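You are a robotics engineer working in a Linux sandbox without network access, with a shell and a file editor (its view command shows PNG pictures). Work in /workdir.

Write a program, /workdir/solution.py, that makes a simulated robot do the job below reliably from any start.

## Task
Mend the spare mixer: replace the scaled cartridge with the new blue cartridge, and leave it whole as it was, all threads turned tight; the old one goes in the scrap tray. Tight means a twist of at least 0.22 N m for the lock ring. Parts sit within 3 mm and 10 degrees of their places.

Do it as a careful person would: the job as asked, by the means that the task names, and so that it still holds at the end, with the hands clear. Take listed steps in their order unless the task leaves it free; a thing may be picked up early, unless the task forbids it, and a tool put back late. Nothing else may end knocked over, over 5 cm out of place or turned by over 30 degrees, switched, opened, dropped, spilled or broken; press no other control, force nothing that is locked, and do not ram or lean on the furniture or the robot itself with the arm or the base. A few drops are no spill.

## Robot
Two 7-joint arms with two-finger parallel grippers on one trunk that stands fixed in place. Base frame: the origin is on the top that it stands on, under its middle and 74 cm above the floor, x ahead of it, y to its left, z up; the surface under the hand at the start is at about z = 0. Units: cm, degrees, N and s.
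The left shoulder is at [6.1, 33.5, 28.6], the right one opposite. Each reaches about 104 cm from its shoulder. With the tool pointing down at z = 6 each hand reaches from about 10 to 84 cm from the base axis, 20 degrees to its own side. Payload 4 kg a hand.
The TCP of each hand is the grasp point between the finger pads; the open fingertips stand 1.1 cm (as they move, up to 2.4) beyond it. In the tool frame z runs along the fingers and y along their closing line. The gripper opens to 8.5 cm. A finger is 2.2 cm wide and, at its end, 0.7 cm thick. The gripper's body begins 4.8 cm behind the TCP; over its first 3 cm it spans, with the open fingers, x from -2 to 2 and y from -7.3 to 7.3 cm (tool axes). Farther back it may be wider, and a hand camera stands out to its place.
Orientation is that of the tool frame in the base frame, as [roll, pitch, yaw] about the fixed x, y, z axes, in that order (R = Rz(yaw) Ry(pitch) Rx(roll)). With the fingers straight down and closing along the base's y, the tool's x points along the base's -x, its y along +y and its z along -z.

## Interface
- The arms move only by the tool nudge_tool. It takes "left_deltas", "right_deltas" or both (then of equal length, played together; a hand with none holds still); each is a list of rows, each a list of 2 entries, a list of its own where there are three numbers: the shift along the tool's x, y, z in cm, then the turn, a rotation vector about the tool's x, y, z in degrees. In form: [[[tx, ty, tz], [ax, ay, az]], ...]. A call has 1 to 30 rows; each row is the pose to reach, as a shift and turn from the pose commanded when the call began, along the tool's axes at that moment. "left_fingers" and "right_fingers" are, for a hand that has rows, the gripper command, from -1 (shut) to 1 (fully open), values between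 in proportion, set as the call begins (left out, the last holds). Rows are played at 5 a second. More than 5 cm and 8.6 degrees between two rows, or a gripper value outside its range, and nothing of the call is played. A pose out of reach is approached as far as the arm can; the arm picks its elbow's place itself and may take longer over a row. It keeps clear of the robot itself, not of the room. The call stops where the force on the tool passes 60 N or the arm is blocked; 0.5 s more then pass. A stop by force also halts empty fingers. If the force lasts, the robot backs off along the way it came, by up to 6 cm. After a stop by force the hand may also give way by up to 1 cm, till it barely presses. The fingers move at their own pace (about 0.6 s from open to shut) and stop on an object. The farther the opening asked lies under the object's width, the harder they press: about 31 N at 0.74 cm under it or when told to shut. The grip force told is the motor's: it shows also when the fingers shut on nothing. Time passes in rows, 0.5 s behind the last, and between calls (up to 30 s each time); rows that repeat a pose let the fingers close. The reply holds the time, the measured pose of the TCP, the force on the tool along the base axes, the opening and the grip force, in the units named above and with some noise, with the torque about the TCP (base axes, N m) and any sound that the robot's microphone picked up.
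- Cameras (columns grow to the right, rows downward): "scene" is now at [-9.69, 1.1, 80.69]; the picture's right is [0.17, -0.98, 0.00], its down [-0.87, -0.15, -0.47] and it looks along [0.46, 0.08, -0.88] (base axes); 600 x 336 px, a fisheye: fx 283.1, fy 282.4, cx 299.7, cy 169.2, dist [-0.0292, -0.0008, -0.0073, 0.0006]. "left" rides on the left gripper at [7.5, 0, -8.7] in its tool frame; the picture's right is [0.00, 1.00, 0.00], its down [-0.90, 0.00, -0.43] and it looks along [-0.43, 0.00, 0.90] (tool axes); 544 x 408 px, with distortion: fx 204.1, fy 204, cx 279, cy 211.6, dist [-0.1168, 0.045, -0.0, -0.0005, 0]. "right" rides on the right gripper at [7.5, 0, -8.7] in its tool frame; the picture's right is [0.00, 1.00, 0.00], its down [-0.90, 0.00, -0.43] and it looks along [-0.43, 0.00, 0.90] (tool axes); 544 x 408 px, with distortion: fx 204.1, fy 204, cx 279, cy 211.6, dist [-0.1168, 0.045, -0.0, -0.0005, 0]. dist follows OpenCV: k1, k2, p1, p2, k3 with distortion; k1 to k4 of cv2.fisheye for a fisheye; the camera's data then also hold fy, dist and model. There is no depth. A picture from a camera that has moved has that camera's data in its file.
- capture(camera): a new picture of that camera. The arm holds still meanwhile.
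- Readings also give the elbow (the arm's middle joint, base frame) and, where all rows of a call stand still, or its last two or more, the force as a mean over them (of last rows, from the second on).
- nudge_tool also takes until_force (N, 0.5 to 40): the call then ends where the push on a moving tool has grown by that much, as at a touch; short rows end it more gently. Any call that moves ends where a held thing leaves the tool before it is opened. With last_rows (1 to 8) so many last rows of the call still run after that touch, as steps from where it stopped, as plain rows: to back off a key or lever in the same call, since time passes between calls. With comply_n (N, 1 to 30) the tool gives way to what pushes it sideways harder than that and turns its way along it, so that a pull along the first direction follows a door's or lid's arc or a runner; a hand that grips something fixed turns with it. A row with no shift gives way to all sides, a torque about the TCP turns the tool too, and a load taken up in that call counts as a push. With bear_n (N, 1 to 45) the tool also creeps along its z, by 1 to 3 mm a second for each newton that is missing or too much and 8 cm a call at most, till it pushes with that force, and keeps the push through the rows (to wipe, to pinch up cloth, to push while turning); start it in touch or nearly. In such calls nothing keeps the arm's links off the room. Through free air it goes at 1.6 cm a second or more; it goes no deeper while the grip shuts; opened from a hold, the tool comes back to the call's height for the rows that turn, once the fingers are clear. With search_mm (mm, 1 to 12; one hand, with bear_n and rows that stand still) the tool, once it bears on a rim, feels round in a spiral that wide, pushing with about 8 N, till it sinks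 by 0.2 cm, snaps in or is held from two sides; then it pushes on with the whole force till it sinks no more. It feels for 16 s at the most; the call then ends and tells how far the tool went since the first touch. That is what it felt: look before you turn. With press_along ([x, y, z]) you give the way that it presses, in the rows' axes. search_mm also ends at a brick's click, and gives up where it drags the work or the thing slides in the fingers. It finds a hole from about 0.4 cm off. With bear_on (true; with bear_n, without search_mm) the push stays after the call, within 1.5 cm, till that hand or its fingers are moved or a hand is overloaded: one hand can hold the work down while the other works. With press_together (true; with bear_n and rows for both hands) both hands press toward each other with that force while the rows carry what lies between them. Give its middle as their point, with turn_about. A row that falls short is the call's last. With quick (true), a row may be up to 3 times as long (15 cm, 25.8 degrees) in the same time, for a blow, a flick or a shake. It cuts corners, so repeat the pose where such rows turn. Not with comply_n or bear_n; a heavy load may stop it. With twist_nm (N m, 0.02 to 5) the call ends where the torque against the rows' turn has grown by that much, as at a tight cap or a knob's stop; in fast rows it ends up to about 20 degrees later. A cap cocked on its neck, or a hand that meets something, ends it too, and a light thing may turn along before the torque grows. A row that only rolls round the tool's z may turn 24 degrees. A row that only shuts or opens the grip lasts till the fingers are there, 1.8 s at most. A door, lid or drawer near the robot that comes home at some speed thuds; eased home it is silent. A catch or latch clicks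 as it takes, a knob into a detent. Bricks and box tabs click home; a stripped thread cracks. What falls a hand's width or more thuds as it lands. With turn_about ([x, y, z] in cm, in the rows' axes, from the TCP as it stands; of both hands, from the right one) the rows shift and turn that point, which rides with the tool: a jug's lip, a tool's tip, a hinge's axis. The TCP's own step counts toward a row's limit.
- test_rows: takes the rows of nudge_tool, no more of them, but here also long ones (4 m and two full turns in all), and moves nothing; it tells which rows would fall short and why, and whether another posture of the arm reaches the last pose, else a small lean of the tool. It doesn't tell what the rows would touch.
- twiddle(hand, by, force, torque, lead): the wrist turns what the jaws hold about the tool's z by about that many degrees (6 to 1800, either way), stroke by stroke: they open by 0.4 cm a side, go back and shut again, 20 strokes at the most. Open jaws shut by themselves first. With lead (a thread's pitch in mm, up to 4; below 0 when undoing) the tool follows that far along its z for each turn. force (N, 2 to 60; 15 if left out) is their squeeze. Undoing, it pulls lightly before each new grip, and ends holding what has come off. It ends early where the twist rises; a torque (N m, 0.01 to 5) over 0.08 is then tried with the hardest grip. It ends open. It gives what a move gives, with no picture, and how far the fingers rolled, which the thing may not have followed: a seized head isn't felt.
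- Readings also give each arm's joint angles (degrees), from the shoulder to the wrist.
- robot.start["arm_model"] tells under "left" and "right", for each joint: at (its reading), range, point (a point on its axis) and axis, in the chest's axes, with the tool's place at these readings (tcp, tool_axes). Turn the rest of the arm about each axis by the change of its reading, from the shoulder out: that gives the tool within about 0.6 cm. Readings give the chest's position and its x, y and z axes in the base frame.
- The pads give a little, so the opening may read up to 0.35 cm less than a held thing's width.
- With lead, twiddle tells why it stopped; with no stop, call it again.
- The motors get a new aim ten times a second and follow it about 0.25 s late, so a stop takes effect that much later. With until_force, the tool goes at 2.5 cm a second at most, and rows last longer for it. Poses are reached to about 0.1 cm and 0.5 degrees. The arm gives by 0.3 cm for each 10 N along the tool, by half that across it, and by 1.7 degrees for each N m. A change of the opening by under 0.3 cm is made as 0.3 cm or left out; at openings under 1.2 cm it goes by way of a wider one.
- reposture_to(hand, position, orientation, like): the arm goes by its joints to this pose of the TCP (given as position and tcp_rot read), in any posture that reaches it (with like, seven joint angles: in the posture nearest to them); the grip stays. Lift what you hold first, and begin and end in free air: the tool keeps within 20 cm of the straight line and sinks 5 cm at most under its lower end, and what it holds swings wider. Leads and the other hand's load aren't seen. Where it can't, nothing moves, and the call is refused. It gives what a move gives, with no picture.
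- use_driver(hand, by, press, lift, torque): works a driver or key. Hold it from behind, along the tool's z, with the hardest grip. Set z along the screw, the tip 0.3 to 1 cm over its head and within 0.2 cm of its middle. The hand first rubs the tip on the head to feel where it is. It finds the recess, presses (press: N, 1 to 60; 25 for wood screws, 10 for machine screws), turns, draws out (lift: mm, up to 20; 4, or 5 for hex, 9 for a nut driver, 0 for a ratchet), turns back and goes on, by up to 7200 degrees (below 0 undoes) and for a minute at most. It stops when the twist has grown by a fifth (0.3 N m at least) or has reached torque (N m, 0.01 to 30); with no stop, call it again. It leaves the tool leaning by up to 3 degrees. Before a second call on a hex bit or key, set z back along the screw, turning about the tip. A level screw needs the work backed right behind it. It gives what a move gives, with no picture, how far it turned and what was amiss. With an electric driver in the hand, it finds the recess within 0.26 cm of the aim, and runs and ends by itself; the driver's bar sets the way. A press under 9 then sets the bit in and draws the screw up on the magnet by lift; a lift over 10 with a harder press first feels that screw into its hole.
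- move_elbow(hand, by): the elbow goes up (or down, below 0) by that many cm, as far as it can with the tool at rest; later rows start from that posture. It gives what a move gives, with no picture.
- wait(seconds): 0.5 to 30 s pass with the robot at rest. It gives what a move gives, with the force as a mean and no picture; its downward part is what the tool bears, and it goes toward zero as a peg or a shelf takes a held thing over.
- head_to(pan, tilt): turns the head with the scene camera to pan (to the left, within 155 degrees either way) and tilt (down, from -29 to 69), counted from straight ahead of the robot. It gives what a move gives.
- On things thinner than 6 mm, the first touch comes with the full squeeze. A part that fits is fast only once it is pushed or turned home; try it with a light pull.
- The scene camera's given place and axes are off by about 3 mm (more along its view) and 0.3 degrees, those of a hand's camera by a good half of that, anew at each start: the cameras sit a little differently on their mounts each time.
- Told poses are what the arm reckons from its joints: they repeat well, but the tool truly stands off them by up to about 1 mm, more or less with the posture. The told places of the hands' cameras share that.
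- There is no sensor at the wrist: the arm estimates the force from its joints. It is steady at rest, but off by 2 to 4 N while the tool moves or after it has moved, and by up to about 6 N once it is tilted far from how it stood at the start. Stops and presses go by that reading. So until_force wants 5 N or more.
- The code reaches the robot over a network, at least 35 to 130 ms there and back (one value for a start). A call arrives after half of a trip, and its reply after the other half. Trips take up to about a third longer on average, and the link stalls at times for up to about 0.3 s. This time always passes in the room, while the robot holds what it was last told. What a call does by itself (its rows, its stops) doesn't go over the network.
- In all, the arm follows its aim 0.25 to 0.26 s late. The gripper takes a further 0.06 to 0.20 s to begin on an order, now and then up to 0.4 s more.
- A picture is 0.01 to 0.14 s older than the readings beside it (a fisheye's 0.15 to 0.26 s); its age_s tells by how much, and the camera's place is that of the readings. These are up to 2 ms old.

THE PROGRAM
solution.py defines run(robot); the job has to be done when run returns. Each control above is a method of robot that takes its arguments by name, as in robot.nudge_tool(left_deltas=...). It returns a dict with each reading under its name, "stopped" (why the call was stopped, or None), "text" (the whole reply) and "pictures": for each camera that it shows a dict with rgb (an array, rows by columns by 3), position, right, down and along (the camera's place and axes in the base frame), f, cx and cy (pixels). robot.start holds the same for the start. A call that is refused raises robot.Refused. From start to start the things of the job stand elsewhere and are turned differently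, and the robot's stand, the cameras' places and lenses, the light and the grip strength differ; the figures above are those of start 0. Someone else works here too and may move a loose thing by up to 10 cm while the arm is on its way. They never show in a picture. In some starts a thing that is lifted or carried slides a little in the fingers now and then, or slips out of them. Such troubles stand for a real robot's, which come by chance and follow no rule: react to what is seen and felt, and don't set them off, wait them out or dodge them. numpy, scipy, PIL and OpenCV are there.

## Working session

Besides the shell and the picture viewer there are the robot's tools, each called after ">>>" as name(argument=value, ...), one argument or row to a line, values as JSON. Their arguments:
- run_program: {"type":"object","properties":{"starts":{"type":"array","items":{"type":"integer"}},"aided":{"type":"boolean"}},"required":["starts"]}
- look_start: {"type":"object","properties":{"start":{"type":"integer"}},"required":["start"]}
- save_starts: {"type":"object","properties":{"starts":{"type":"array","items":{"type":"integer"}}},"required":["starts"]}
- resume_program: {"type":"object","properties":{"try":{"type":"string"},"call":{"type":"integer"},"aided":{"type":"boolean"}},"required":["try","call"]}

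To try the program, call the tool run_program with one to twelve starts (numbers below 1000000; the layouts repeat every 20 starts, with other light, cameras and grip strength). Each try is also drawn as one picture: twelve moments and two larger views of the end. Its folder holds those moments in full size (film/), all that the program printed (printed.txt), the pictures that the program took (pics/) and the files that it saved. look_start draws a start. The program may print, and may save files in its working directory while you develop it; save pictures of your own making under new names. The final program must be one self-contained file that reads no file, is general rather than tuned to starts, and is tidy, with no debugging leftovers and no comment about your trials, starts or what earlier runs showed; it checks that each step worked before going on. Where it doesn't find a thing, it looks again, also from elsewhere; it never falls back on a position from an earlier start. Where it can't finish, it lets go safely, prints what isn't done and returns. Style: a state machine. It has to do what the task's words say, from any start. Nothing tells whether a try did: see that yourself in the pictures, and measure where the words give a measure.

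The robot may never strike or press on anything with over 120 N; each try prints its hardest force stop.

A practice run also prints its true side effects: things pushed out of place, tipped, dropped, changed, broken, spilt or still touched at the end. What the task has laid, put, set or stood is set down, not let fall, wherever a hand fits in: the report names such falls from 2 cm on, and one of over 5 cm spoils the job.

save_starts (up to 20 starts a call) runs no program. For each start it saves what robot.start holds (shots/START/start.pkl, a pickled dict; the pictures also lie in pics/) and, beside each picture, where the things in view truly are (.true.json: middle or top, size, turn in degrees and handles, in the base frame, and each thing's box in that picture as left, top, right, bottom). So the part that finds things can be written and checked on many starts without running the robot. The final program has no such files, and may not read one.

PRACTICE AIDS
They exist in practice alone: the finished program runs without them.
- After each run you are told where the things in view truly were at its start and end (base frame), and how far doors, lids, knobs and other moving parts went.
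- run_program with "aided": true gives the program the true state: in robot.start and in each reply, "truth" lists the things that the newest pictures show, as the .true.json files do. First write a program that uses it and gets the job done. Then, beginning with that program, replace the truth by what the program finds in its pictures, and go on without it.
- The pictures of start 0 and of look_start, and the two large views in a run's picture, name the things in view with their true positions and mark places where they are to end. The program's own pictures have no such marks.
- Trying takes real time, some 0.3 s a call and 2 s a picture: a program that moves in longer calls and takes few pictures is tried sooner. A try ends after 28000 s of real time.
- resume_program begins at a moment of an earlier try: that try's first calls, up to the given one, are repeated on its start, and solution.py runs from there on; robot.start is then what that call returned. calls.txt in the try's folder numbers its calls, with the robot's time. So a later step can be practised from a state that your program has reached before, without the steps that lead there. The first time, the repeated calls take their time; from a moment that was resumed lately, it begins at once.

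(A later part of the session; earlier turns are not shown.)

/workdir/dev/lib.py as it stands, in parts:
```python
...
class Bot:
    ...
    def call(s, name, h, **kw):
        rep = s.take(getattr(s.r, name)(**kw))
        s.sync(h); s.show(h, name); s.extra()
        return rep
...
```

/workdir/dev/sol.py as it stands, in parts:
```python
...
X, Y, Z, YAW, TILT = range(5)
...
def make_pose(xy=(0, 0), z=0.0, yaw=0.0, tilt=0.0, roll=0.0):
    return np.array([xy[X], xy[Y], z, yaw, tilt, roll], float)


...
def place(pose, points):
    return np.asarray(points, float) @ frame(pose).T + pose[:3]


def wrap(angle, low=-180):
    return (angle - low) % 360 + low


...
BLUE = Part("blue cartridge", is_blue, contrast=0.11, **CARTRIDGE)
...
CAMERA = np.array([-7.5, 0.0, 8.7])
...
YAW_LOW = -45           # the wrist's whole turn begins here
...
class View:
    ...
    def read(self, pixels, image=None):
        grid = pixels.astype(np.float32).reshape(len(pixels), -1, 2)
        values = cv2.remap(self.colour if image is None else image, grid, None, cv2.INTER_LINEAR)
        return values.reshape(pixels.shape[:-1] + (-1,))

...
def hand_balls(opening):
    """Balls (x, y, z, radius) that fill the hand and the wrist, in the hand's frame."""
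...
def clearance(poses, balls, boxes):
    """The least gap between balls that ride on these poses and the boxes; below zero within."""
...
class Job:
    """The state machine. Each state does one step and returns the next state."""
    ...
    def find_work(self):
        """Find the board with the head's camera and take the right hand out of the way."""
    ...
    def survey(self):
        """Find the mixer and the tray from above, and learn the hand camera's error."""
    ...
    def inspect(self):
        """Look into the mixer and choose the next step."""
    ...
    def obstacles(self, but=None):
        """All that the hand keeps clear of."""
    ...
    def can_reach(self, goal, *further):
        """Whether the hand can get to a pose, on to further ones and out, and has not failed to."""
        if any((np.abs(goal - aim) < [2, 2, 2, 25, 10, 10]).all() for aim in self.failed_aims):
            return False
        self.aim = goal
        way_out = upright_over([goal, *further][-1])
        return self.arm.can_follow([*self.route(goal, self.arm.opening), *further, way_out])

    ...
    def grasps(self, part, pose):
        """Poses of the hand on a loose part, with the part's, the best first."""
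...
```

>>> resume_program(
  try="051_start113",
  call=225,
  aided=true,
)

```text
start 113: the program ran to its end; ended at 501 s after 62 calls; force stops 0; side effects: none; picture: runs/059_start113/film.png
truly, at the start (base frame, cm): blue cartridge middle [30.0, 28.3, 4.4], turned 145.0 degrees; dome cover middle [35.1, -1.5, 15.3], turned -90.0 degrees; mixer handle middle [35.1, 1.9, 18.5], turned -90.0 degrees; mixer scrap top [39.6, -19.5, 1.4], turned -90.0 degrees; scrap tray middle [39.6, -19.5, 2.3], turned -90.0 degrees; mixer leaflet middle [59.5, -34.1, 13.3], turned -88.0 degrees; spare mixer middle [35.1, 3.4, 8.1], turned -90.0 degrees; square flask middle [54.6, 6.0, 83.0], turned -84.0 degrees; mixer parts board middle [33.6, 1.0, 0.5], turned -90.0 degrees; tidy parts board middle [59.1, -14.0, 78.7], turned -90.0 degrees; tidy tray middle [56.6, -14.0, 78.2], turned -90.0 degrees
truly, at the end (base frame, cm): blue cartridge middle [35.0, -1.7, 15.2], turned -90.0 degrees; lock ring middle [35.1, -1.6, 14.9], turned 25.0 degrees; dome cover middle [25.9, -17.0, 2.5], turned -89.0 degrees; mixer handle middle [24.9, -7.1, 2.5], turned -90.0 degrees; scaled cartridge middle [39.7, -19.6, 4.8], turned -89.0 degrees; mixer scrap top [39.6, -19.5, 1.4], turned -90.0 degrees; spare mixer middle [35.1, 3.3, 8.1], turned -90.0 degrees; mixer parts board middle [33.6, 1.0, 0.5], turned -90.0 degrees; scrap tray middle [39.6, -19.5, 2.3], turned -90.0 degrees; mixer leaflet middle [59.5, -34.1, 13.3], turned -88.0 degrees
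rest 0.19+-0.01 [26.0]
free -10 0.15 0.15+-0.01
free +10 0.23 0.23+-0.01
0.22 [25.0] 102 ['fingers rolled: 14.0', 'strokes: 2', 'stopped: the twist at the wrist rose to the torque asked for']
0.3 [25.0] 103 ['fingers rolled: 0.0', 'strokes: 2', 'stopped: the twist at the wrist rose to the torque asked for']
0.45 [25.0] 103 ['fingers rolled: 0.0', 'strokes: 2', 'stopped: the twist at the wrist rose to the torque asked for']
0.7 [25.0] 63 ['fingers rolled: 40.0', 'strokes: 1']
```

```bash
cd /workdir/dev; cp sol.py ../solution.py; python3 - <<'EOF'
import glob,re,collections
rows=[]
for d in sorted(glob.glob('/workdir/runs/0[2-5]*')):
    try: L=open(d+'/log.txt').read()
    except: continue
    if int(d.split('/')[-1][:3])<27: continue
    for sec in re.findall(r'TIGHTEN call.*?(?=\n[A-Z_]+ call)',L,re.S):
        R=re.findall(r'roll (-?\d+) yaw (-?[\d.]+) z [\d.]+ T (-?[\d.]+) F \[.*?\] (True|False) (-?[\d.]+|None)',sec)
        fw=[r for r in R if int(r[0])<0]
        pat=''.join('S' if r[3]=='True' else '.' for r in fw)
        i=pat.find('S')
        rows.append((d.split('/')[-1],pat,[round(float(fw[k-1][1])-float(fw[k][1])) for k in range(max(i,0)+1,len(fw)-1) if fw[k-1][3]=='True'],[r[4] for r in fw[i:]]))
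print(len(rows)); print(collections.Counter(r[1] for r in rows))
for r in rows:
    if r[1]!='....SSS.' or max(r[2],default=0)>22: print(r)
EOF
```

```text
33
Counter({'....SSS.': 29, '....SSSS.': 1, '......SSS.': 1, '.S.S..SSS.': 1, '.S..SSS.': 1})
('027_start37', '....SSSS.', [48, 2, 3], ['64.0', '15.0', '11.0', '11.0', '11.0'])
('040_start15', '......SSS.', [1, 1], ['139.0', '139.0', '139.0', '138.0'])
('052_start121', '.S.S..SSS.', [152, 39, 2, 0], ['-120.0', '89.0', '-113.0', '-152.0', '-32.0', '-172.0', '-172.0', '-172.0', '-172.0'])
('052_start129', '.S..SSS.', [2, 3, 5], ['-64.0', '56.0', '176.0', '38.0', '30.0', '31.0', '29.0'])
```

```bash
cd /workdir/dev; cat > meas.py <<'EOF'

def run(robot):
    j = Job(robot); a = j.arm
    j.find_work(); j.survey(); j.inspect(); j.places.clear()
    print(j.board.pose, j.board.half)
    for y in (20, 25, 30, 35, 38):
        out = []
        for x in (17, 19, 21, 23, 25):
            pose = make_pose((x, y), 1, 20); j.places[BLUE] = pose
            look = None
            for rise, turn in sorted(product((0, 3, 6, 10, 14), range(-150, 181, 30)), key=lambda off: 25 * off[0] + abs(off[1])):
                hand = make_pose(pose, 22.3 + rise, wrap(90 + turn, YAW_LOW)); hand[:3] = place(hand, -CAMERA)
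                if clearance([hand], hand_balls(8.5), j.obstacles()) > 1.2 and j.can_reach(hand):
                    look = (rise, turn); break
            g = next(((round(h[YAW]), round(h[TILT])) for h, _ in j.grasps(BLUE, pose) if j.can_reach(h)), None)
            out.append('%d:%s%s' % (x, look, g))
        print(y, ' '.join(out).replace(', ', ','))
EOF
(cat sol.py meas.py) > ../solution.py
```

```text
(no output)
```

>>> run_program(
  starts=[108],
  aided=true,
)

```text
start 108: the program ran to its end; ended at 64 s after 265 calls; force stops 0; side effects: none; picture: runs/060_start108/film.png
truly, at the start (base frame, cm): blue cartridge middle [27.1, 34.0, 4.4], turned 1.0 degrees; dome cover middle [30.1, 8.5, 15.3], turned -90.0 degrees; mixer handle middle [30.1, 11.9, 18.5], turned -90.0 degrees; mixer scrap top [34.6, -9.5, 1.4], turned -90.0 degrees; spare mixer middle [30.1, 13.4, 8.1], turned -90.0 degrees; scrap tray middle [34.6, -9.5, 2.3], turned -90.0 degrees; mixer leaflet middle [54.9, -13.5, 13.3], turned -90.0 degrees; mixer parts board middle [28.6, 11.0, 0.5], turned -90.0 degrees
truly, at the end (base frame, cm): blue cartridge middle [27.1, 34.0, 4.4], turned 1.0 degrees; dome cover middle [30.1, 8.5, 15.3], turned -90.0 degrees; mixer handle middle [30.1, 11.9, 18.5], turned -90.0 degrees; mixer scrap top [34.6, -9.5, 1.4], turned -90.0 degrees; spare mixer middle [30.1, 13.4, 8.1], turned -90.0 degrees; mixer parts board middle [28.6, 11.0, 0.5], turned -90.0 degrees; scrap tray middle [34.6, -9.5, 2.3], turned -90.0 degrees; mixer leaflet middle [54.9, -13.5, 13.3], turned -90.0 degrees
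[28.69975902 11.10966381  1.         90.          0.          0.        ] (27.625, 13.375)
20 17:(0,-60)(110,-15) 19:(3,0)(110,-15) 21:(3,0)(110,-15) 23:(0,0)(20,0) 25:(0,0)(200,0)
25 17:(0,-60)(110,-15) 19:(0,-30)(110,-15) 21:(0,-30)(200,-15) 23:(0,0)(200,-15) 25:(0,0)(200,0)
30 17:(0,-60)(110,-30) 19:(0,-60)(200,-15) 21:(0,-30)(110,-15) 23:(0,0)(290,15) 25:(0,0)(290,15)
35 17:(0,-60)(200,-30) 19:(0,-30)(200,-15) 21:(0,0)(200,-15) 23:(0,0)(200,-15) 25:(0,0)(200,-15)
38 17:(0,-30)(200,-30) 19:(0,0)(200,-15) 21:(0,0)(200,-15) 23:(0,0)(200,-15) 25:(0,0)(200,-15)
```

```bash
cd /workdir/dev; cp sol.py ../solution.py
```

```text
(no output)
```

```bash
cd /workdir; cmp solution.py dev/sol.py && echo same; wc solution.py; python3 -m py_compile solution.py && echo ok; ls
```

```text
same
 1568  8621 73781 solution.py
ok
__pycache__
dev
pics
runs
shots
solution.py
start0
```

```bash
cd /workdir; sed -n 1,420p solution.py
```

```text
"""Swap the cartridge of a single-lever mixer.

The left arm does the work, guided by the camera on its hand. After every step it
looks down into the mixer, and the part that it sees on top decides the next state.

Lengths are in cm and angles in degrees. A pose is [x, y, z, yaw, tilt, roll]: a frame
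with z up, rolled about x, tilted about y and then turned about the vertical. A part's
frame sits at the foot of its axis, with x along the spout once it is home. The hand's
frame sits at the TCP, with z up the wrist and the camera on the side of -x.
"""
import re
from collections import Counter
from contextlib import suppress
from dataclasses import dataclass
from itertools import chain, islice, product
from typing import Callable

import cv2
import numpy as np
from scipy.ndimage import gaussian_filter1d
from scipy.spatial.distance import cdist
from scipy.spatial.transform import Rotation

X, Y, Z, YAW, TILT = range(5)


class Trouble(Exception):
    """A step did not work."""


# ---------------------------------------------------------------- geometry

def make_pose(xy=(0, 0), z=0.0, yaw=0.0, tilt=0.0, roll=0.0):
    return np.array([xy[X], xy[Y], z, yaw, tilt, roll], float)


def raised(pose, by):
    return pose + make_pose(z=by)


def at_height(pose, z):
    return raised(pose, z - pose[Z])


def backed(pose, by):
    """The pose moved along its own z."""
    return np.r_[place(pose, (0, 0, by)), pose[3:]]


def shifted(pose, ahead, left):
    """The pose moved on its level, ahead along its yaw and to the left of that."""
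    return np.r_[place(make_pose(pose, *pose[2:4]), (ahead, left, 0)), pose[3:]]


def frame(pose):
    return Rotation.from_euler("ZYX", pose[3:], degrees=True).as_matrix()


def angles_of(axes):
    yaw, tilt, roll = Rotation.from_matrix(axes).as_euler("ZYX", degrees=True)
    return wrap(yaw, YAW_LOW), tilt, roll


def place(pose, points):
    return np.asarray(points, float) @ frame(pose).T + pose[:3]


def wrap(angle, low=-180):
    return (angle - low) % 360 + low


def bearing(vector):
    return np.degrees(np.arctan2(vector[Y], vector[X]))


def apart(a, b):
    return np.hypot(a[X] - b[X], a[Y] - b[Y])


@dataclass
class Box:
    """An upright prism on a rectangle with rounded corners. Its pose lies in its top."""
    pose: np.ndarray
    half: tuple = (0.0, 0.0)
    rounding: float = 0.0
    depth: float = 50.0

    def outside(self, points):
        """How far points lie outside it, seen from above; below zero within."""
        local = (np.asarray(points)[..., :2] - self.pose[:2]) @ frame(self.pose)[:2, :2]
        over = np.abs(local) - self.half
        within = np.minimum(over.max(-1), 0)
        return np.linalg.norm(np.maximum(over, 0), axis=-1) + within - self.rounding

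    def corners(self, margin=0.0):
        top = arc(self.rounding + margin + 1e-3, 0, count=16)[:, :3]
        top += np.sign(top) * [*self.half, 0]
        return place(self.pose, np.vstack([top, top - [0, 0, self.depth]]))


# An edge is a row of points with their tangents, run with the inside on its left.

def arc(radius, z, start=0, end=360, count=48):
    turn = np.radians(start + (end - start) * (np.arange(count) + 0.5) / count)
    cos, sin = np.cos(turn), np.sin(turn)
    return np.c_[radius * cos, radius * sin, 0 * turn + z, -sin, cos, 0 * turn]


def line(start, end, count):
    way = np.subtract(end, start)
    points = start + (np.arange(count)[:, None] + 0.5) / count * way
    return np.c_[points, np.tile(way / np.linalg.norm(way), (count, 1))]


def square(half, z):
    side = line((half, -0.7 * half, z), (half, 0.7 * half, z), 6).reshape(-1, 3)
    turns = [make_pose(yaw=yaw) for yaw in (0, 90, 180, 270)]
    return np.vstack([place(turn, side).reshape(-1, 6) for turn in turns])


# An outline is a row of short strokes as (one end, other end, normal, least, most).
# A stroke shows while the line of sight's share along its normal lies between the last two.

def strokes(points, normals, least, most=2.0):
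    count = len(points) - 1
    return np.c_[points[:-1], points[1:], np.broadcast_to(normals, (count, 3)),
                 np.tile((least, most), (count, 1))]


def ridge(start, end, normal, least=-0.5, most=2.0):
    count = int(np.linalg.norm(np.subtract(end, start)) / 0.7) + 2
    return strokes(np.linspace(start, end, count), normal / np.linalg.norm(normal), least, most)


def rim(radius, z, rise, least=-0.5, count=20):
    """A round edge whose normals rise by this angle."""
    points = arc(radius, z, -180 / count, 360 + 180 / count, count + 1)[:, :3]
    normals = arc(np.cos(np.radians(rise)), np.sin(np.radians(rise)), count=count)[:, :3]
    return strokes(points, normals, least)


def flank(low, high):
    """A cone's side between two circles, each as (radius, z). It shows where sight grazes it."""
    normal = high[1] - low[1], low[0] - high[0]
    ends = zip(*(arc(*circle, count=24)[:, :3] for circle in (low, high, normal)))
    return np.vstack([ridge(*end, -0.11, 0.11) for end in ends])


# ---------------------------------------------------------------- colours

LIGHT, WARMTH, GREEN = range(3)
WEIGHTS = np.float32([1.0, 3.5, 6.0])       # what a step in each of them counts for


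def is_chrome(colour):
    return (np.abs(colour[..., WARMTH]) < 0.06) & (np.abs(colour[..., GREEN]) < 0.02)


def is_brass(colour):
    return (colour[..., WARMTH] > 0.2) & (colour[..., GREEN] > 0.035)


def is_blue(colour):
    return colour[..., WARMTH] < -0.1


def is_red(colour):
    return colour[..., GREEN] < -0.08


def is_wood(colour):
    return colour[..., WARMTH] > 0.13


def is_scale(colour):
    return (np.abs(colour[..., WARMTH] - 0.11) < 0.055) & (colour[..., GREEN] > 0.002)


def white_balance(rgb):
    """Gains that turn the room's prevailing grey into a neutral mid grey."""
    pixels = cv2.blur(rgb.astype(np.float32), (5, 5))[::3, ::3].reshape(-1, 3)
    pixels = pixels[(pixels.min(1) > 35) & (pixels.max(1) < 245)]
    tint = np.log(pixels / pixels[:, 1:2])
    warmth = tint[:, 0] - tint[:, 2]
    grey = warmth < np.percentile(warmth, 60)
    for _ in range(3):
        grey = np.abs(tint - np.median(tint[grey], 0)).max(1) < 0.08
    return 120 / np.median(pixels[grey], 0)


# How the colour changes across an edge, going outward.
ANY = (0, 0, 0)
WARMER = (0, 1, 0)
LIGHTER = (1, 0, 0)
OFF_CHROME = (-0.4, 0.9, 0)
OFF_BRASS = (0, -0.5, -0.8)
ONTO_BRASS = (0, 0.5, 0.8)


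# ---------------------------------------------------------------- the things

@dataclass(frozen=True, eq=False)
class Part:
    name: str
    colour: Callable
    contrast: float         # how strong its edges are in a picture
    area: float             # seen from above
    shape: tuple            # cylinders as (x, bottom, top, radius)
    edges: tuple            # what shows from above when it stands loose
    outline: np.ndarray     # what shows of it from any side
    rests: tuple            # the tilts and rolls in which it may lie after a fall
    pinches: tuple          # where it can be taken then, as (point, closing lines, width)
    width: float            # where it is gripped
    grip: float             # the TCP's height over its foot
    seat: float             # its foot's height when it is home
    entry: float            # how far above the seat it first meets the mixer
    caught: float           # up to this far above the seat it cannot fall off
    probe: tuple            # opening, and the TCP's height with the fingertips on it at home
    grip_turns: tuple = ()  # the hand's yaw against its own; any, if it is round
    snaps: bool = False     # whether it clicks home
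    steady: float = 30.0    # let go at up to this lean, it settles upright

    @property
    def skin(self):
        return self.outline[::2, :3]

    @property
    def middle(self):
        return (self.skin.max(0) + self.skin.min(0)) / 2


ACROSS = arc(1, 0, -7.5, 172.5, 12)[:, :3]
ALONG = np.array([(0, 0, 1.0)])
ANY_TILT = ((0, 0), (35, 0), (90, 0), (145, 0), (180, 0))
CARTRIDGE = dict(
    area=9.6, shape=((0, 0, 3.6, 1.9), (0, 3.6, 4.9, 1.25), (0, 4.9, 6.8, 0.65)),
    edges=((arc(1.71, 3.6, -160, 160, 60), WARMER), (square(0.46, 6.8), ANY)),
    outline=np.vstack([rim(1.75, 0, -45), flank((1.75, 0), (1.75, 3.6)), rim(1.75, 3.6, 45),
                       flank((1.25, 3.7), (1.25, 4.9)), rim(1.25, 4.9, 45, -0.3),
                       flank((0.53, 5.0), (0.53, 6.8)), rim(0.55, 6.8, 45, -0.3, count=8)]),
    rests=((0, 0), (55, 0), (90, 0), (135, 0)),
    pinches=(((0, 0, 2.2), ACROSS, 3.5), ((0, 0, 3.4), ALONG, 6.8), ((0, 0, 4.9), ACROSS, 2.5)),
    width=0.9, grip=7.4, seat=11.75, entry=3.5, caught=2.0, probe=(0.0, 20.9),
    grip_turns=(0, 90, 180, 270))
OLD = Part("scaled cartridge", is_scale, contrast=0.08, **CARTRIDGE)
BLUE = Part("blue cartridge", is_blue, contrast=0.11, **CARTRIDGE)
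RING = Part(
    "lock ring", is_brass, contrast=0.16, area=18.0, shape=((0, 0, 1.7, 2.45),),
    edges=((arc(2.32, 1.7), (0, -0.3, -0.95)), (arc(1.3, 1.7), (0.7, 0, 0.7))),
    outline=np.vstack([rim(2.15, 0, -90, 0.1), rim(2.38, 0, -45), flank((2.4, 0), (2.4, 1.7)),
                       rim(2.35, 1.7, 45), rim(1.3, 1.7, 90, 0.1), rim(1.3, 1.5, -110, 0.6)]),
    rests=ANY_TILT, pinches=(((0, 0, 0.85), ACROSS, 4.87),),
    width=4.87, grip=2.25, seat=14.1, entry=3.2, caught=2.2, probe=(3.2, 18.1))
DOME = Part(
    "dome cover", is_chrome, contrast=0.16, area=23.0, shape=((0, 0, 2.9, 2.75),),
    edges=((arc(2.6, 2.0), WARMER), (arc(1.28, 2.9), LIGHTER)),
    outline=np.vstack([rim(2.55, 0, -90, 0.1), rim(2.72, 0, -45, 0.0), rim(2.62, 1.9, 75, 0.5),
                       flank((2.45, 2.3), (1.9, 2.8)), rim(1.3, 2.9, 90, 0.1),
                       rim(1.28, 2.85, 90, 0.1), rim(1.28, 2.8, -105, 0.75)]),
    rests=ANY_TILT, pinches=(((0, 0, 1.1), ACROSS, 5.5),),
    width=5.5, grip=2.5, seat=13.85, entry=2.4, caught=1.35, probe=(3.0, 19.05), snaps=True)
HANDLE = Part(
    "handle", is_chrome, contrast=0.14, area=19.0,
    shape=((0, 0, 2.5, 1.7), (2.5, 1.0, 2.3, 1.0), (4.2, 1.4, 2.5, 1.0),
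           (5.9, 1.7, 2.7, 1.0), (7.6, 2.0, 2.9, 1.0)),
    edges=((arc(1.7, 1.85, 35, 325, 40), ANY),
           (np.vstack([line((2.2, -0.76, 1.9), (8.2, -0.76, 2.85), 16),
                       line((8.2, 0.76, 2.85), (2.2, 0.76, 1.9), 16)]), WARMER),
           (line((8.35, -0.5, 2.9), (8.35, 0.5, 2.9), 8), WARMER)),
    outline=np.vstack([
        rim(0.55, 0, -90, 0.3, count=8), rim(1.7, 0, -45), flank((1.7, 0), (1.7, 1.85)),
        rim(1.68, 1.9, 30), flank((1.6, 2.0), (0.7, 2.45)),
        *(ridge((2.0, 0.75 * y, 1.57 + 0.3 * z), (8.4, 0.75 * y, 2.6 + 0.3 * z), (0, y, z))
          for y in (-1, 1) for z in (-1, 1)),
        *(ridge((8.4, -0.75, 2.6 + 0.3 * z), (8.4, 0.75, 2.6 + 0.3 * z), (1, 0, z))
          for z in (-1, 1))]),
    rests=((0, 0), (19, 0), (4, 180), (7, 90), (7, -90)),
    pinches=(((0, 0, 1.1), ACROSS[4:9], 3.4), ((3.6, 0, 1.83), ACROSS[6:7], 1.5),
             ((3.6, 0, 1.83), np.array([(-0.16, 0, 0.99)]), 0.6)),
    width=3.4, grip=2.6, seat=17.05, entry=1.6, caught=1.0, probe=(0.0, 21.63),
    grip_turns=(0, 180), snaps=True, steady=56.0)
STACK = (None, BLUE, RING, DOME, HANDLE)


def level_of(part):
    return STACK.index(BLUE if part is OLD else part)


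# The mixer's top from above, and the parts that may then be uppermost.
MIXER_TOPS = (
    (((arc(2.75, 15.95, 25, 335, 60), OFF_CHROME),), (HANDLE,)),
    (((arc(2.75, 15.95, 25, 335, 60), OFF_CHROME), (arc(1.33, 16.7), LIGHTER)), (DOME,)),
    (((arc(2.35, 15.8), OFF_BRASS), (arc(1.32, 15.8), ONTO_BRASS)), (RING,)),
    (((arc(2.25, 15.2), OFF_BRASS), (arc(1.77, 15.2), ONTO_BRASS)), (OLD, BLUE, None)))
BOARD_TOP, BLOCK_TOP, NECK_TOP = 1.0, 5.0, 15.2
TRAY_FLOOR, TRAY_RIM = 1.4, 3.5
PITCH, THREAD_TURN = 0.15, 1080
TIGHT = 0.35            # N m, with a margin over what is asked

TRUNK = Box(make_pose(z=13), rounding=5.0, depth=13)
TOO_NEAR = Box(make_pose((6.1, 33.5)), rounding=27.0)   # round the shoulder the arm is cramped
FLIP = np.diag([-1.0, 1.0, -1.0])       # from the hand's frame to the tool's
CAMERA = np.array([-7.5, 0.0, 8.7])
PADS = 1.4              # a part is pinched this far beyond the TCP
TIPS = 2.3              # and the shut fingers end this far beyond it
FAINT, CLEAR = 0.04, 0.11       # how clearly a fallen part shows: at the least, and for certain
FINGER_ROW = 235        # below this row of its pictures the hand sees itself
YAW_LOW = -45           # the wrist's whole turn begins here
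MID_YAW = 120           # and has about its middle here
STROKE = (15, 255)      # the wrist's yaws between which the ring is turned
PROBES = ((0, 0), (-0.17, 0), (0.17, 0), (0, 0.17), (0, -0.17), (-0.34, 0), (0.34, 0))
PASSING_HEIGHT = 26.0   # here the empty fingers pass over the mixer
SAFE_HEIGHT = 31.0      # here the fingers pass over everything on the bench
CEILING = 34.0          # up to here the wrist passes under the shelf


# ---------------------------------------------------------------- seeing

@dataclass
class Blob:
    area: float
    middle: np.ndarray
    core: np.ndarray        # the middle of the largest circle within it
    girth: float            # that circle's radius
    box: Box                # the smallest rectangle round it, x along its length


def closed(mask, size):
    return cv2.morphologyEx(np.uint8(mask), cv2.MORPH_CLOSE, np.ones((size, size), np.uint8)) > 0


class View:
    """A picture, held as light, warmth and green, with its camera's geometry."""

    def __init__(self, picture, gain, shift=0.0):
        red, green, blue = cv2.split(picture["rgb"].astype(np.float32) * np.float32(gain))
        total = red + green + blue + 20
        self.colour = cv2.merge([np.log(total / 380), (red - blue) / total,
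                                 (green - (red + blue) / 2) / total])
        self.smooth = cv2.GaussianBlur(self.colour, (0, 0), 1.0)
        u, _, vt = np.linalg.svd([picture["right"], picture["down"], picture["along"]])
        self.axes = u @ vt
        self.position = np.add(picture["position"], shift)
        self.focal = np.array([picture["f"], picture.get("fy", picture["f"])])
        self.centre = np.array([picture["cx"], picture["cy"]])
        self.dist = picture["dist"]
        self.fisheye = "fish" in picture["model"]

    def project(self, points):
        local = (points - self.position) @ self.axes.T
        xy = local[..., :2] / np.maximum(local[..., 2:], 1e-3)
        r2, k = (xy ** 2).sum(-1, keepdims=True), self.dist
        if self.fisheye:
            r = np.sqrt(r2) + 1e-9
            t = np.arctan(r)
            xy = xy * t / r * np.polyval([k[3], k[2], k[1], k[0], 1], t * t)
        else:
            x, y = xy[..., :1], xy[..., 1:]
            skew = [2 * k[2] * x * y + k[3] * (r2 + 2 * x * x),
                    2 * k[3] * x * y + k[2] * (r2 + 2 * y * y)]
            xy = xy * np.polyval([k[4], k[1], k[0], 1], r2) + np.concatenate(skew, -1)
        return xy * self.focal + self.centre

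    def read(self, pixels, image=None):
        grid = pixels.astype(np.float32).reshape(len(pixels), -1, 2)
        values = cv2.remap(self.colour if image is None else image, grid, None, cv2.INTER_LINEAR)
        return values.reshape(pixels.shape[:-1] + (-1,))

    def colour_at(self, points):
        return self.read(self.project(points))

    def covered(self, boxes, margin=0.0):
        """The pixels that these boxes cover."""
        mask = np.zeros(self.colour.shape[:2], np.uint8)
        for box in boxes:
            pixels = self.project(box.corners(margin)).clip(-1e4, 1e4).astype(np.int32)
            cv2.fillConvexPoly(mask, cv2.convexHull(pixels), 1)
        return mask > 0

    def levels(self):
        return np.uint8(np.clip(self.smooth * WEIGHTS * 50 + 128, 0, 255))

    def sharp(self, least=12):
        """The pixels on and between sharp edges."""
        steps = cv2.morphologyEx(self.levels(), cv2.MORPH_GRADIENT, np.ones((5, 5), np.uint8))
        return closed(steps.max(2) > least, 11)

    def stands_out(self):
        """The pixels of small, sharply drawn things."""
        levels = self.levels()
        return self.sharp() & (cv2.absdiff(levels, cv2.medianBlur(levels, 51)).max(2) > 8)

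    def edge_maps(self, hidden, contrast):
        """How clearly edges run in each of eight headings, from a loose to a strict match."""
        down, right = np.gradient(cv2.GaussianBlur(self.colour, (0, 0), 0.8) * WEIGHTS, axis=(0, 1))
        slopes = np.array([np.linalg.norm(down * np.cos(heading) - right * np.sin(heading), axis=2)
                           for heading in np.arange(8, dtype=np.float32) * np.pi / 8])
        top = slopes.max(0) + 1e-6
        known = ~self.covered(hidden, 0.2)
        known[FINGER_ROW:] = known[0] = known[:, 0] = known[:, -1] = False
        edges = np.tanh(top / contrast) * (slopes / top) ** 6 * known
        maps = []
        for reach in (3, 2, 1):
            disc = cv2.getStructuringElement(cv2.MORPH_ELLIPSE, (2 * reach + 1,) * 2)
            near = [cv2.GaussianBlur(cv2.dilate(edge, disc), (0, 0), 0.5 + 0.6 * reach)
                    for edge in edges]
            maps.append((np.array(near) - 0.45) * known)
        return maps

    def blobs(self, mask, z, bridge=0.3, step=0.1, reach=42):
        """The patches of a mask, laid on the level z, the largest first."""
        mask = mask.astype(np.float32)
        if not self.fisheye:
            mask[FINGER_ROW:] = 0
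        sighted = self.position + self.axes[2] * (z - self.position[Z]) / self.axes[2, Z]
        origin = sighted[:2] - reach
        ticks = np.arange(0, 2 * reach, step)
        xs, ys = np.meshgrid(ticks + origin[X], ticks + origin[Y])
        pixels = self.project(np.dstack([xs, ys, 0 * xs + z]))
        plan = np.uint8(self.read(pixels, mask)[..., 0] > 0.5)
```

>>> run_program(
  starts=[3304,3305,3306,3307,3308,3309,3310,3311,3312,3313,3314,3315],
  aided=false,
)

```text
start 3304: the program ran to its end; ended at 514 s after 297 calls; force stops 0; side effects: none; picture: runs/061_start3304/film.png
truly, at the start (base frame, cm): blue cartridge middle [28.3, 18.4, 4.4], turned 142.0 degrees; dome cover middle [30.1, -6.5, 15.3], turned -90.0 degrees; mixer handle middle [30.1, -3.1, 18.5], turned -90.0 degrees; mixer scrap top [34.6, -24.5, 1.4], turned -90.0 degrees; spare mixer middle [30.1, -1.6, 8.1], turned -90.0 degrees; scrap tray middle [34.6, -24.5, 2.3], turned -90.0 degrees; tidy tray middle [51.6, -19.0, 78.2], turned -90.0 degrees; tidy parts board middle [54.1, -19.0, 78.7], turned -90.0 degrees; mixer leaflet middle [56.2, -25.7, 13.3], turned -95.0 degrees; mixer parts board middle [28.6, -4.0, 0.5], turned -90.0 degrees; sponge cradle middle [48.1, -39.0, 79.1], turned -95.0 degrees
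truly, at the end (base frame, cm): dome cover middle [30.1, -6.5, 15.3], turned -90.0 degrees; mixer handle middle [30.1, -3.1, 18.5], turned -90.0 degrees; scaled cartridge middle [34.8, -24.7, 4.8], turned -90.0 degrees; mixer scrap top [34.6, -24.5, 1.4], turned -90.0 degrees; spare mixer middle [30.1, -1.7, 8.1], turned -90.0 degrees; mixer parts board middle [28.6, -4.0, 0.5], turned -90.0 degrees; scrap tray middle [34.6, -24.5, 2.3], turned -90.0 degrees; mixer leaflet middle [56.2, -25.7, 13.3], turned -95.0 degrees
The mixer is mended.

start 3305: the program ran to its end; ended at 522 s after 295 calls; force stops 0; side effects: none; picture: runs/061_start3305/film.png
truly, at the start (base frame, cm): blue cartridge middle [36.4, 20.8, 4.4], turned -119.0 degrees; dome cover middle [35.1, -6.5, 15.3], turned -90.0 degrees; mixer handle middle [35.1, -3.1, 18.5], turned -90.0 degrees; mixer scrap top [39.6, -24.5, 1.4], turned -90.0 degrees; spare mixer middle [35.1, -1.6, 8.1], turned -90.0 degrees; scrap tray middle [39.6, -24.5, 2.3], turned -90.0 degrees; mixer leaflet middle [61.1, -27.2, 13.3], turned -95.0 degrees; mixer parts board middle [33.6, -4.0, 0.5], turned -90.0 degrees
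truly, at the end (base frame, cm): dome cover middle [35.1, -6.5, 15.3], turned -93.0 degrees; mixer handle middle [35.1, -3.2, 18.5], turned -90.0 degrees; scaled cartridge middle [39.8, -24.5, 4.8], turned -90.0 degrees; mixer scrap top [39.6, -24.5, 1.4], turned -90.0 degrees; spare mixer middle [35.1, -1.7, 8.1], turned -90.0 degrees; mixer parts board middle [33.6, -4.0, 0.5], turned -90.0 degrees; scrap tray middle [39.6, -24.5, 2.3], turned -90.0 degrees; mixer leaflet middle [61.1, -27.2, 13.3], turned -95.0 degrees
The mixer is mended.

start 3306: the program ran to its end; ended at 498 s after 303 calls; force stops 0; side effects: none; picture: runs/061_start3306/film.png
truly, at the start (base frame, cm): blue cartridge middle [28.0, 23.4, 4.4], turned 165.0 degrees; dome cover middle [30.1, -1.5, 15.3], turned -90.0 degrees; mixer handle middle [30.1, 1.9, 18.5], turned -90.0 degrees; mixer scrap top [34.6, -19.5, 1.4], turned -90.0 degrees; mixer leaflet middle [55.7, -32.7, 13.3], turned -87.0 degrees; scrap tray middle [34.6, -19.5, 2.3], turned -90.0 degrees; spare mixer middle [30.1, 3.4, 8.1], turned -90.0 degrees; mixer parts board middle [28.6, 1.0, 0.5], turned -90.0 degrees; square flask middle [49.6, 6.0, 83.0], turned -84.0 degrees
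truly, at the end (base frame, cm): dome cover middle [30.1, -1.5, 15.3], turned -90.0 degrees; mixer handle middle [30.1, 1.9, 18.5], turned -90.0 degrees; scaled cartridge middle [34.8, -19.6, 4.8], turned -90.0 degrees; mixer scrap top [34.6, -19.5, 1.4], turned -90.0 degrees; spare mixer middle [30.1, 3.3, 8.1], turned -90.0 degrees; mixer parts board middle [28.6, 1.0, 0.5], turned -90.0 degrees; mixer leaflet middle [55.7, -32.7, 13.3], turned -87.0 degrees; scrap tray middle [34.6, -19.5, 2.3], turned -90.0 degrees
The mixer is mended.

start 3307: the program ran to its end; ended at 579 s after 345 calls; force stops 0; side effects: none; picture: runs/061_start3307/film.png
truly, at the start (base frame, cm): blue cartridge middle [34.6, 20.3, 4.4], turned 50.0 degrees; dome cover middle [35.1, -6.5, 15.3], turned -90.0 degrees; mixer handle middle [35.1, -3.1, 18.5], turned -90.0 degrees; mixer scrap top [39.6, -24.5, 1.4], turned -90.0 degrees; spare mixer middle [35.1, -1.6, 8.1], turned -90.0 degrees; tidy tray middle [56.6, -19.0, 78.2], turned -90.0 degrees; mixer parts board middle [33.6, -4.0, 0.5], turned -90.0 degrees; tidy parts board middle [59.1, -19.0, 78.7], turned -90.0 degrees; scrap tray middle [39.6, -24.5, 2.3], turned -90.0 degrees; sponge cradle middle [53.1, -39.0, 79.1], turned -95.0 degrees
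truly, at the end (base frame, cm): dome cover middle [35.1, -6.5, 15.3], turned -94.0 degrees; mixer handle middle [35.1, -3.1, 18.5], turned -90.0 degrees; scaled cartridge middle [39.6, -24.7, 4.8], turned -90.0 degrees; mixer scrap top [39.6, -24.5, 1.4], turned -90.0 degrees; spare mixer middle [35.1, -1.7, 8.1], turned -90.0 degrees; mixer parts board middle [33.6, -4.0, 0.5], turned -90.0 degrees; mixer leaflet middle [59.8, -28.9, 13.3], turned -89.0 degrees; scrap tray middle [39.6, -24.5, 2.3], turned -90.0 degrees
put_on: the dome cover has slipped
The mixer is mended.

start 3308: the program ran to its end; ended at 508 s after 304 calls; force stops 0; side effects: none; picture: runs/061_start3308/film.png
truly, at the start (base frame, cm): blue cartridge middle [27.1, 34.0, 4.4], turned 1.0 degrees; dome cover middle [30.1, 8.5, 15.3], turned -90.0 degrees; mixer handle middle [30.1, 11.9, 18.5], turned -90.0 degrees; mixer scrap top [34.6, -9.5, 1.4], turned -90.0 degrees; mixer leaflet middle [54.9, -13.5, 13.3], turned -90.0 degrees; scrap tray middle [34.6, -9.5, 2.3], turned -90.0 degrees; spare mixer middle [30.1, 13.4, 8.1], turned -90.0 degrees; mixer parts board middle [28.6, 11.0, 0.5], turned -90.0 degrees
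truly, at the end (base frame, cm): dome cover middle [30.1, 8.5, 15.3], turned -91.0 degrees; mixer handle middle [30.2, 11.9, 18.5], turned -91.0 degrees; scaled cartridge middle [34.7, -9.5, 4.8], turned -90.0 degrees; mixer scrap top [34.6, -9.5, 1.4], turned -90.0 degrees; spare mixer middle [30.1, 13.3, 8.1], turned -90.0 degrees; mixer parts board middle [28.6, 11.0, 0.5], turned -90.0 degrees; mixer leaflet middle [54.9, -13.5, 13.3], turned -90.0 degrees; scrap tray middle [34.6, -9.5, 2.3], turned -90.0 degrees
The mixer is mended.

start 3309: the program ran to its end; ended at 497 s after 290 calls; force stops 0; side effects: none; picture: runs/061_start3309/film.png
truly, at the start (base frame, cm): blue cartridge middle [26.0, 17.7, 4.4], turned 86.0 degrees; dome cover middle [30.1, -6.5, 15.3], turned -90.0 degrees; mixer handle middle [30.1, -3.1, 18.5], turned -90.0 degrees; mixer scrap top [34.6, -24.5, 1.4], turned -90.0 degrees; spare mixer middle [30.1, -1.6, 8.1], turned -90.0 degrees; tidy parts board middle [54.1, -19.0, 78.7], turned -90.0 degrees; mixer parts board middle [28.6, -4.0, 0.5], turned -90.0 degrees; mixer leaflet middle [55.0, -25.1, 13.3], turned -87.0 degrees; scrap tray middle [34.6, -24.5, 2.3], turned -90.0 degrees; square flask middle [49.6, 1.0, 83.0], turned -84.0 degrees
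truly, at the end (base frame, cm): dome cover middle [30.1, -6.5, 15.3], turned -89.0 degrees; mixer handle middle [30.2, -3.2, 18.5], turned -91.0 degrees; scaled cartridge middle [34.8, -24.6, 4.8], turned -90.0 degrees; mixer scrap top [34.6, -24.5, 1.4], turned -90.0 degrees; spare mixer middle [30.1, -1.7, 8.1], turned -90.0 degrees; mixer parts board middle [28.6, -4.0, 0.5], turned -90.0 degrees; scrap tray middle [34.6, -24.5, 2.3], turned -90.0 degrees; mixer leaflet middle [55.0, -25.1, 13.3], turned -87.0 degrees
The mixer is mended.

start 3310: the program ran to its end; ended at 503 s after 293 calls; force stops 0; side effects: none; picture: runs/061_start3310/film.png
truly, at the start (base frame, cm): blue cartridge middle [30.0, 28.1, 4.4], turned -21.0 degrees; dome cover middle [30.1, 3.5, 15.3], turned -90.0 degrees; mixer handle middle [30.1, 6.9, 18.5], turned -90.0 degrees; mixer scrap top [34.6, -14.5, 1.4], turned -90.0 degrees; mixer leaflet middle [56.1, -14.1, 13.3], turned -96.0 degrees; scrap tray middle [34.6, -14.5, 2.3], turned -90.0 degrees; spare mixer middle [30.1, 8.4, 8.1], turned -90.0 degrees; mixer parts board middle [28.6, 6.0, 0.5], turned -90.0 degrees; tidy parts board middle [54.1, -9.0, 78.7], turned -90.0 degrees; tidy tray middle [51.6, -9.0, 78.2], turned -90.0 degrees; square flask middle [49.6, 11.0, 83.0], turned -84.0 degrees
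truly, at the end (base frame, cm): dome cover middle [30.1, 3.4, 15.3], turned -90.0 degrees; mixer handle middle [30.3, 6.8, 18.5], turned -92.0 degrees; scaled cartridge middle [34.6, -14.8, 4.8], turned -90.0 degrees; mixer scrap top [34.6, -14.5, 1.4], turned -90.0 degrees; spare mixer middle [30.1, 8.3, 8.1], turned -90.0 degrees; mixer parts board middle [28.6, 6.0, 0.5], turned -90.0 degrees; scrap tray middle [34.6, -14.5, 2.3], turned -90.0 degrees; mixer leaflet middle [56.1, -14.1, 13.3], turned -96.0 degrees
The mixer is mended.

start 3311: the program ran to its end; ended at 828 s after 468 calls; force stops 0; side effects: none; picture: runs/061_start3311/film.png
truly, at the start (base frame, cm): blue cartridge middle [33.0, 21.7, 4.4], turned 98.0 degrees; dome cover middle [35.1, -1.5, 15.3], turned -90.0 degrees; mixer handle middle [35.1, 1.9, 18.5], turned -90.0 degrees; mixer scrap top [39.6, -19.5, 1.4], turned -90.0 degrees; spare mixer middle [35.1, 3.4, 8.1], turned -90.0 degrees; mixer parts board middle [33.6, 1.0, 0.5], turned -90.0 degrees; scrap tray middle [39.6, -19.5, 2.3], turned -90.0 degrees; mixer leaflet middle [61.1, -23.2, 13.3], turned -95.0 degrees; tidy tray middle [56.6, -14.0, 78.2], turned -90.0 degrees; tidy parts board middle [59.1, -14.0, 78.7], turned -90.0 degrees
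truly, at the end (base frame, cm): dome cover middle [35.1, -1.5, 15.3], turned 84.0 degrees; mixer handle middle [35.1, 1.9, 18.5], turned -90.0 degrees; scaled cartridge middle [39.5, -19.7, 4.8], turned -90.0 degrees; mixer scrap top [39.6, -19.5, 1.4], turned -90.0 degrees; spare mixer middle [35.1, 3.3, 8.1], turned -90.0 degrees; mixer parts board middle [33.6, 1.0, 0.5], turned -90.0 degrees; scrap tray middle [39.6, -19.5, 2.3], turned -90.0 degrees; mixer leaflet middle [61.1, -23.2, 13.3], turned -95.0 degrees
put_away: the handle has slipped
retrieve: the handle has slipped
retrieve: the handle has slipped
retrieve: the handle has slipped
The mixer is mended.

start 3312: the program ran to its end; ended at 524 s after 309 calls; force stops 0; side effects: none; picture: runs/061_start3312/film.png
truly, at the start (base frame, cm): blue cartridge middle [33.8, 22.9, 4.4], turned -60.0 degrees; dome cover middle [35.1, -6.5, 15.3], turned -90.0 degrees; mixer handle middle [35.1, -3.1, 18.5], turned -90.0 degrees; mixer scrap top [39.6, -24.5, 1.4], turned -90.0 degrees; spare mixer middle [35.1, -1.6, 8.1], turned -90.0 degrees; tidy tray middle [56.6, -19.0, 78.2], turned -90.0 degrees; tidy parts board middle [59.1, -19.0, 78.7], turned -90.0 degrees; scrap tray middle [39.6, -24.5, 2.3], turned -90.0 degrees; square flask middle [54.6, 1.0, 83.0], turned -84.0 degrees
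truly, at the end (base frame, cm): dome cover middle [35.1, -6.5, 15.3], turned -90.0 degrees; mixer handle middle [35.1, -3.1, 18.5], turned -89.0 degrees; scaled cartridge middle [39.7, -24.6, 4.8], turned -90.0 degrees; mixer scrap top [39.6, -24.5, 1.4], turned -90.0 degrees; spare mixer middle [35.1, -1.6, 8.1], turned -90.0 degrees; mixer parts board middle [33.6, -4.0, 0.5], turned -90.0 degrees; mixer leaflet middle [58.5, -31.6, 13.3], turned -91.0 degrees; scrap tray middle [39.6, -24.5, 2.3], turned -90.0 degrees
The mixer is mended.

start 3313: the program ran to its end; ended at 494 s after 293 calls; force stops 0; side effects: none; picture: runs/061_start3313/film.png
truly, at the start (base frame, cm): blue cartridge middle [30.0, 28.3, 4.4], turned 145.0 degrees; dome cover middle [35.1, -1.5, 15.3], turned -90.0 degrees; mixer handle middle [35.1, 1.9, 18.5], turned -90.0 degrees; mixer scrap top [39.6, -19.5, 1.4], turned -90.0 degrees; scrap tray middle [39.6, -19.5, 2.3], turned -90.0 degrees; spare mixer middle [35.1, 3.4, 8.1], turned -90.0 degrees; tidy tray middle [56.6, -14.0, 78.2], turned -90.0 degrees; tidy parts board middle [59.1, -14.0, 78.7], turned -90.0 degrees; mixer parts board middle [33.6, 1.0, 0.5], turned -90.0 degrees; square flask middle [54.6, 6.0, 83.0], turned -84.0 degrees
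truly, at the end (base frame, cm): dome cover middle [35.1, -1.5, 15.3], turned -93.0 degrees; mixer handle middle [35.1, 1.9, 18.5], turned -90.0 degrees; scaled cartridge middle [39.6, -19.7, 4.8], turned -91.0 degrees; mixer scrap top [39.6, -19.5, 1.4], turned -90.0 degrees; spare mixer middle [35.1, 3.3, 8.1], turned -90.0 degrees; mixer parts board middle [33.6, 1.0, 0.5], turned -90.0 degrees; mixer leaflet middle [59.5, -34.1, 13.3], turned -88.0 degrees; scrap tray middle [39.6, -19.5, 2.3], turned -90.0 degrees
The mixer is mended.

start 3314: the program ran to its end; ended at 511 s after 303 calls; force stops 0; side effects: none; picture: runs/061_start3314/film.png
truly, at the start (base frame, cm): blue cartridge middle [31.4, 18.3, 4.4], turned 126.0 degrees; dome cover middle [30.1, -6.5, 15.3], turned -90.0 degrees; mixer handle middle [30.1, -3.1, 18.5], turned -90.0 degrees; mixer scrap top [34.6, -24.5, 1.4], turned -90.0 degrees; spare mixer middle [30.1, -1.6, 8.1], turned -90.0 degrees; mixer parts board middle [28.6, -4.0, 0.5], turned -90.0 degrees; scrap tray middle [34.6, -24.5, 2.3], turned -90.0 degrees; mixer leaflet middle [55.5, -35.7, 13.3], turned -96.0 degrees; tidy parts board middle [54.1, -19.0, 78.7], turned -90.0 degrees
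truly, at the end (base frame, cm): dome cover middle [30.1, -6.6, 15.3], turned -89.0 degrees; mixer handle middle [30.1, -3.2, 18.5], turned -90.0 degrees; scaled cartridge middle [34.8, -24.6, 4.8], turned -90.0 degrees; mixer scrap top [34.6, -24.5, 1.4], turned -90.0 degrees; spare mixer middle [30.1, -1.7, 8.1], turned -90.0 degrees; mixer parts board middle [28.6, -4.0, 0.5], turned -90.0 degrees; mixer leaflet middle [55.5, -35.7, 13.3], turned -96.0 degrees; scrap tray middle [34.6, -24.5, 2.3], turned -90.0 degrees
The mixer is mended.

start 3315: the program ran to its end; ended at 542 s after 307 calls; force stops 0; side effects: none; picture: runs/061_start3315/film.png
truly, at the start (base frame, cm): blue cartridge middle [35.4, 35.0, 4.4], turned 178.0 degrees; dome cover middle [35.1, 8.5, 15.3], turned -90.0 degrees; mixer handle middle [35.1, 11.9, 18.5], turned -90.0 degrees; mixer scrap top [39.6, -9.5, 1.4], turned -90.0 degrees; scrap tray middle [39.6, -9.5, 2.3], turned -90.0 degrees; spare mixer middle [35.1, 13.4, 8.1], turned -90.0 degrees; mixer parts board middle [33.6, 11.0, 0.5], turned -90.0 degrees; mixer leaflet middle [62.2, -22.8, 13.3], turned -93.0 degrees
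truly, at the end (base frame, cm): dome cover middle [35.1, 8.5, 15.3], turned -90.0 degrees; mixer handle middle [35.1, 11.8, 18.5], turned -91.0 degrees; scaled cartridge middle [39.7, -9.7, 4.8], turned -90.0 degrees; mixer scrap top [39.6, -9.5, 1.4], turned -90.0 degrees; spare mixer middle [35.1, 13.3, 8.1], turned -90.0 degrees; mixer parts board middle [33.6, 11.0, 0.5], turned -90.0 degrees; mixer leaflet middle [62.2, -22.8, 13.3], turned -93.0 degrees; scrap tray middle [39.6, -9.5, 2.3], turned -90.0 degrees
The mixer is mended.
```

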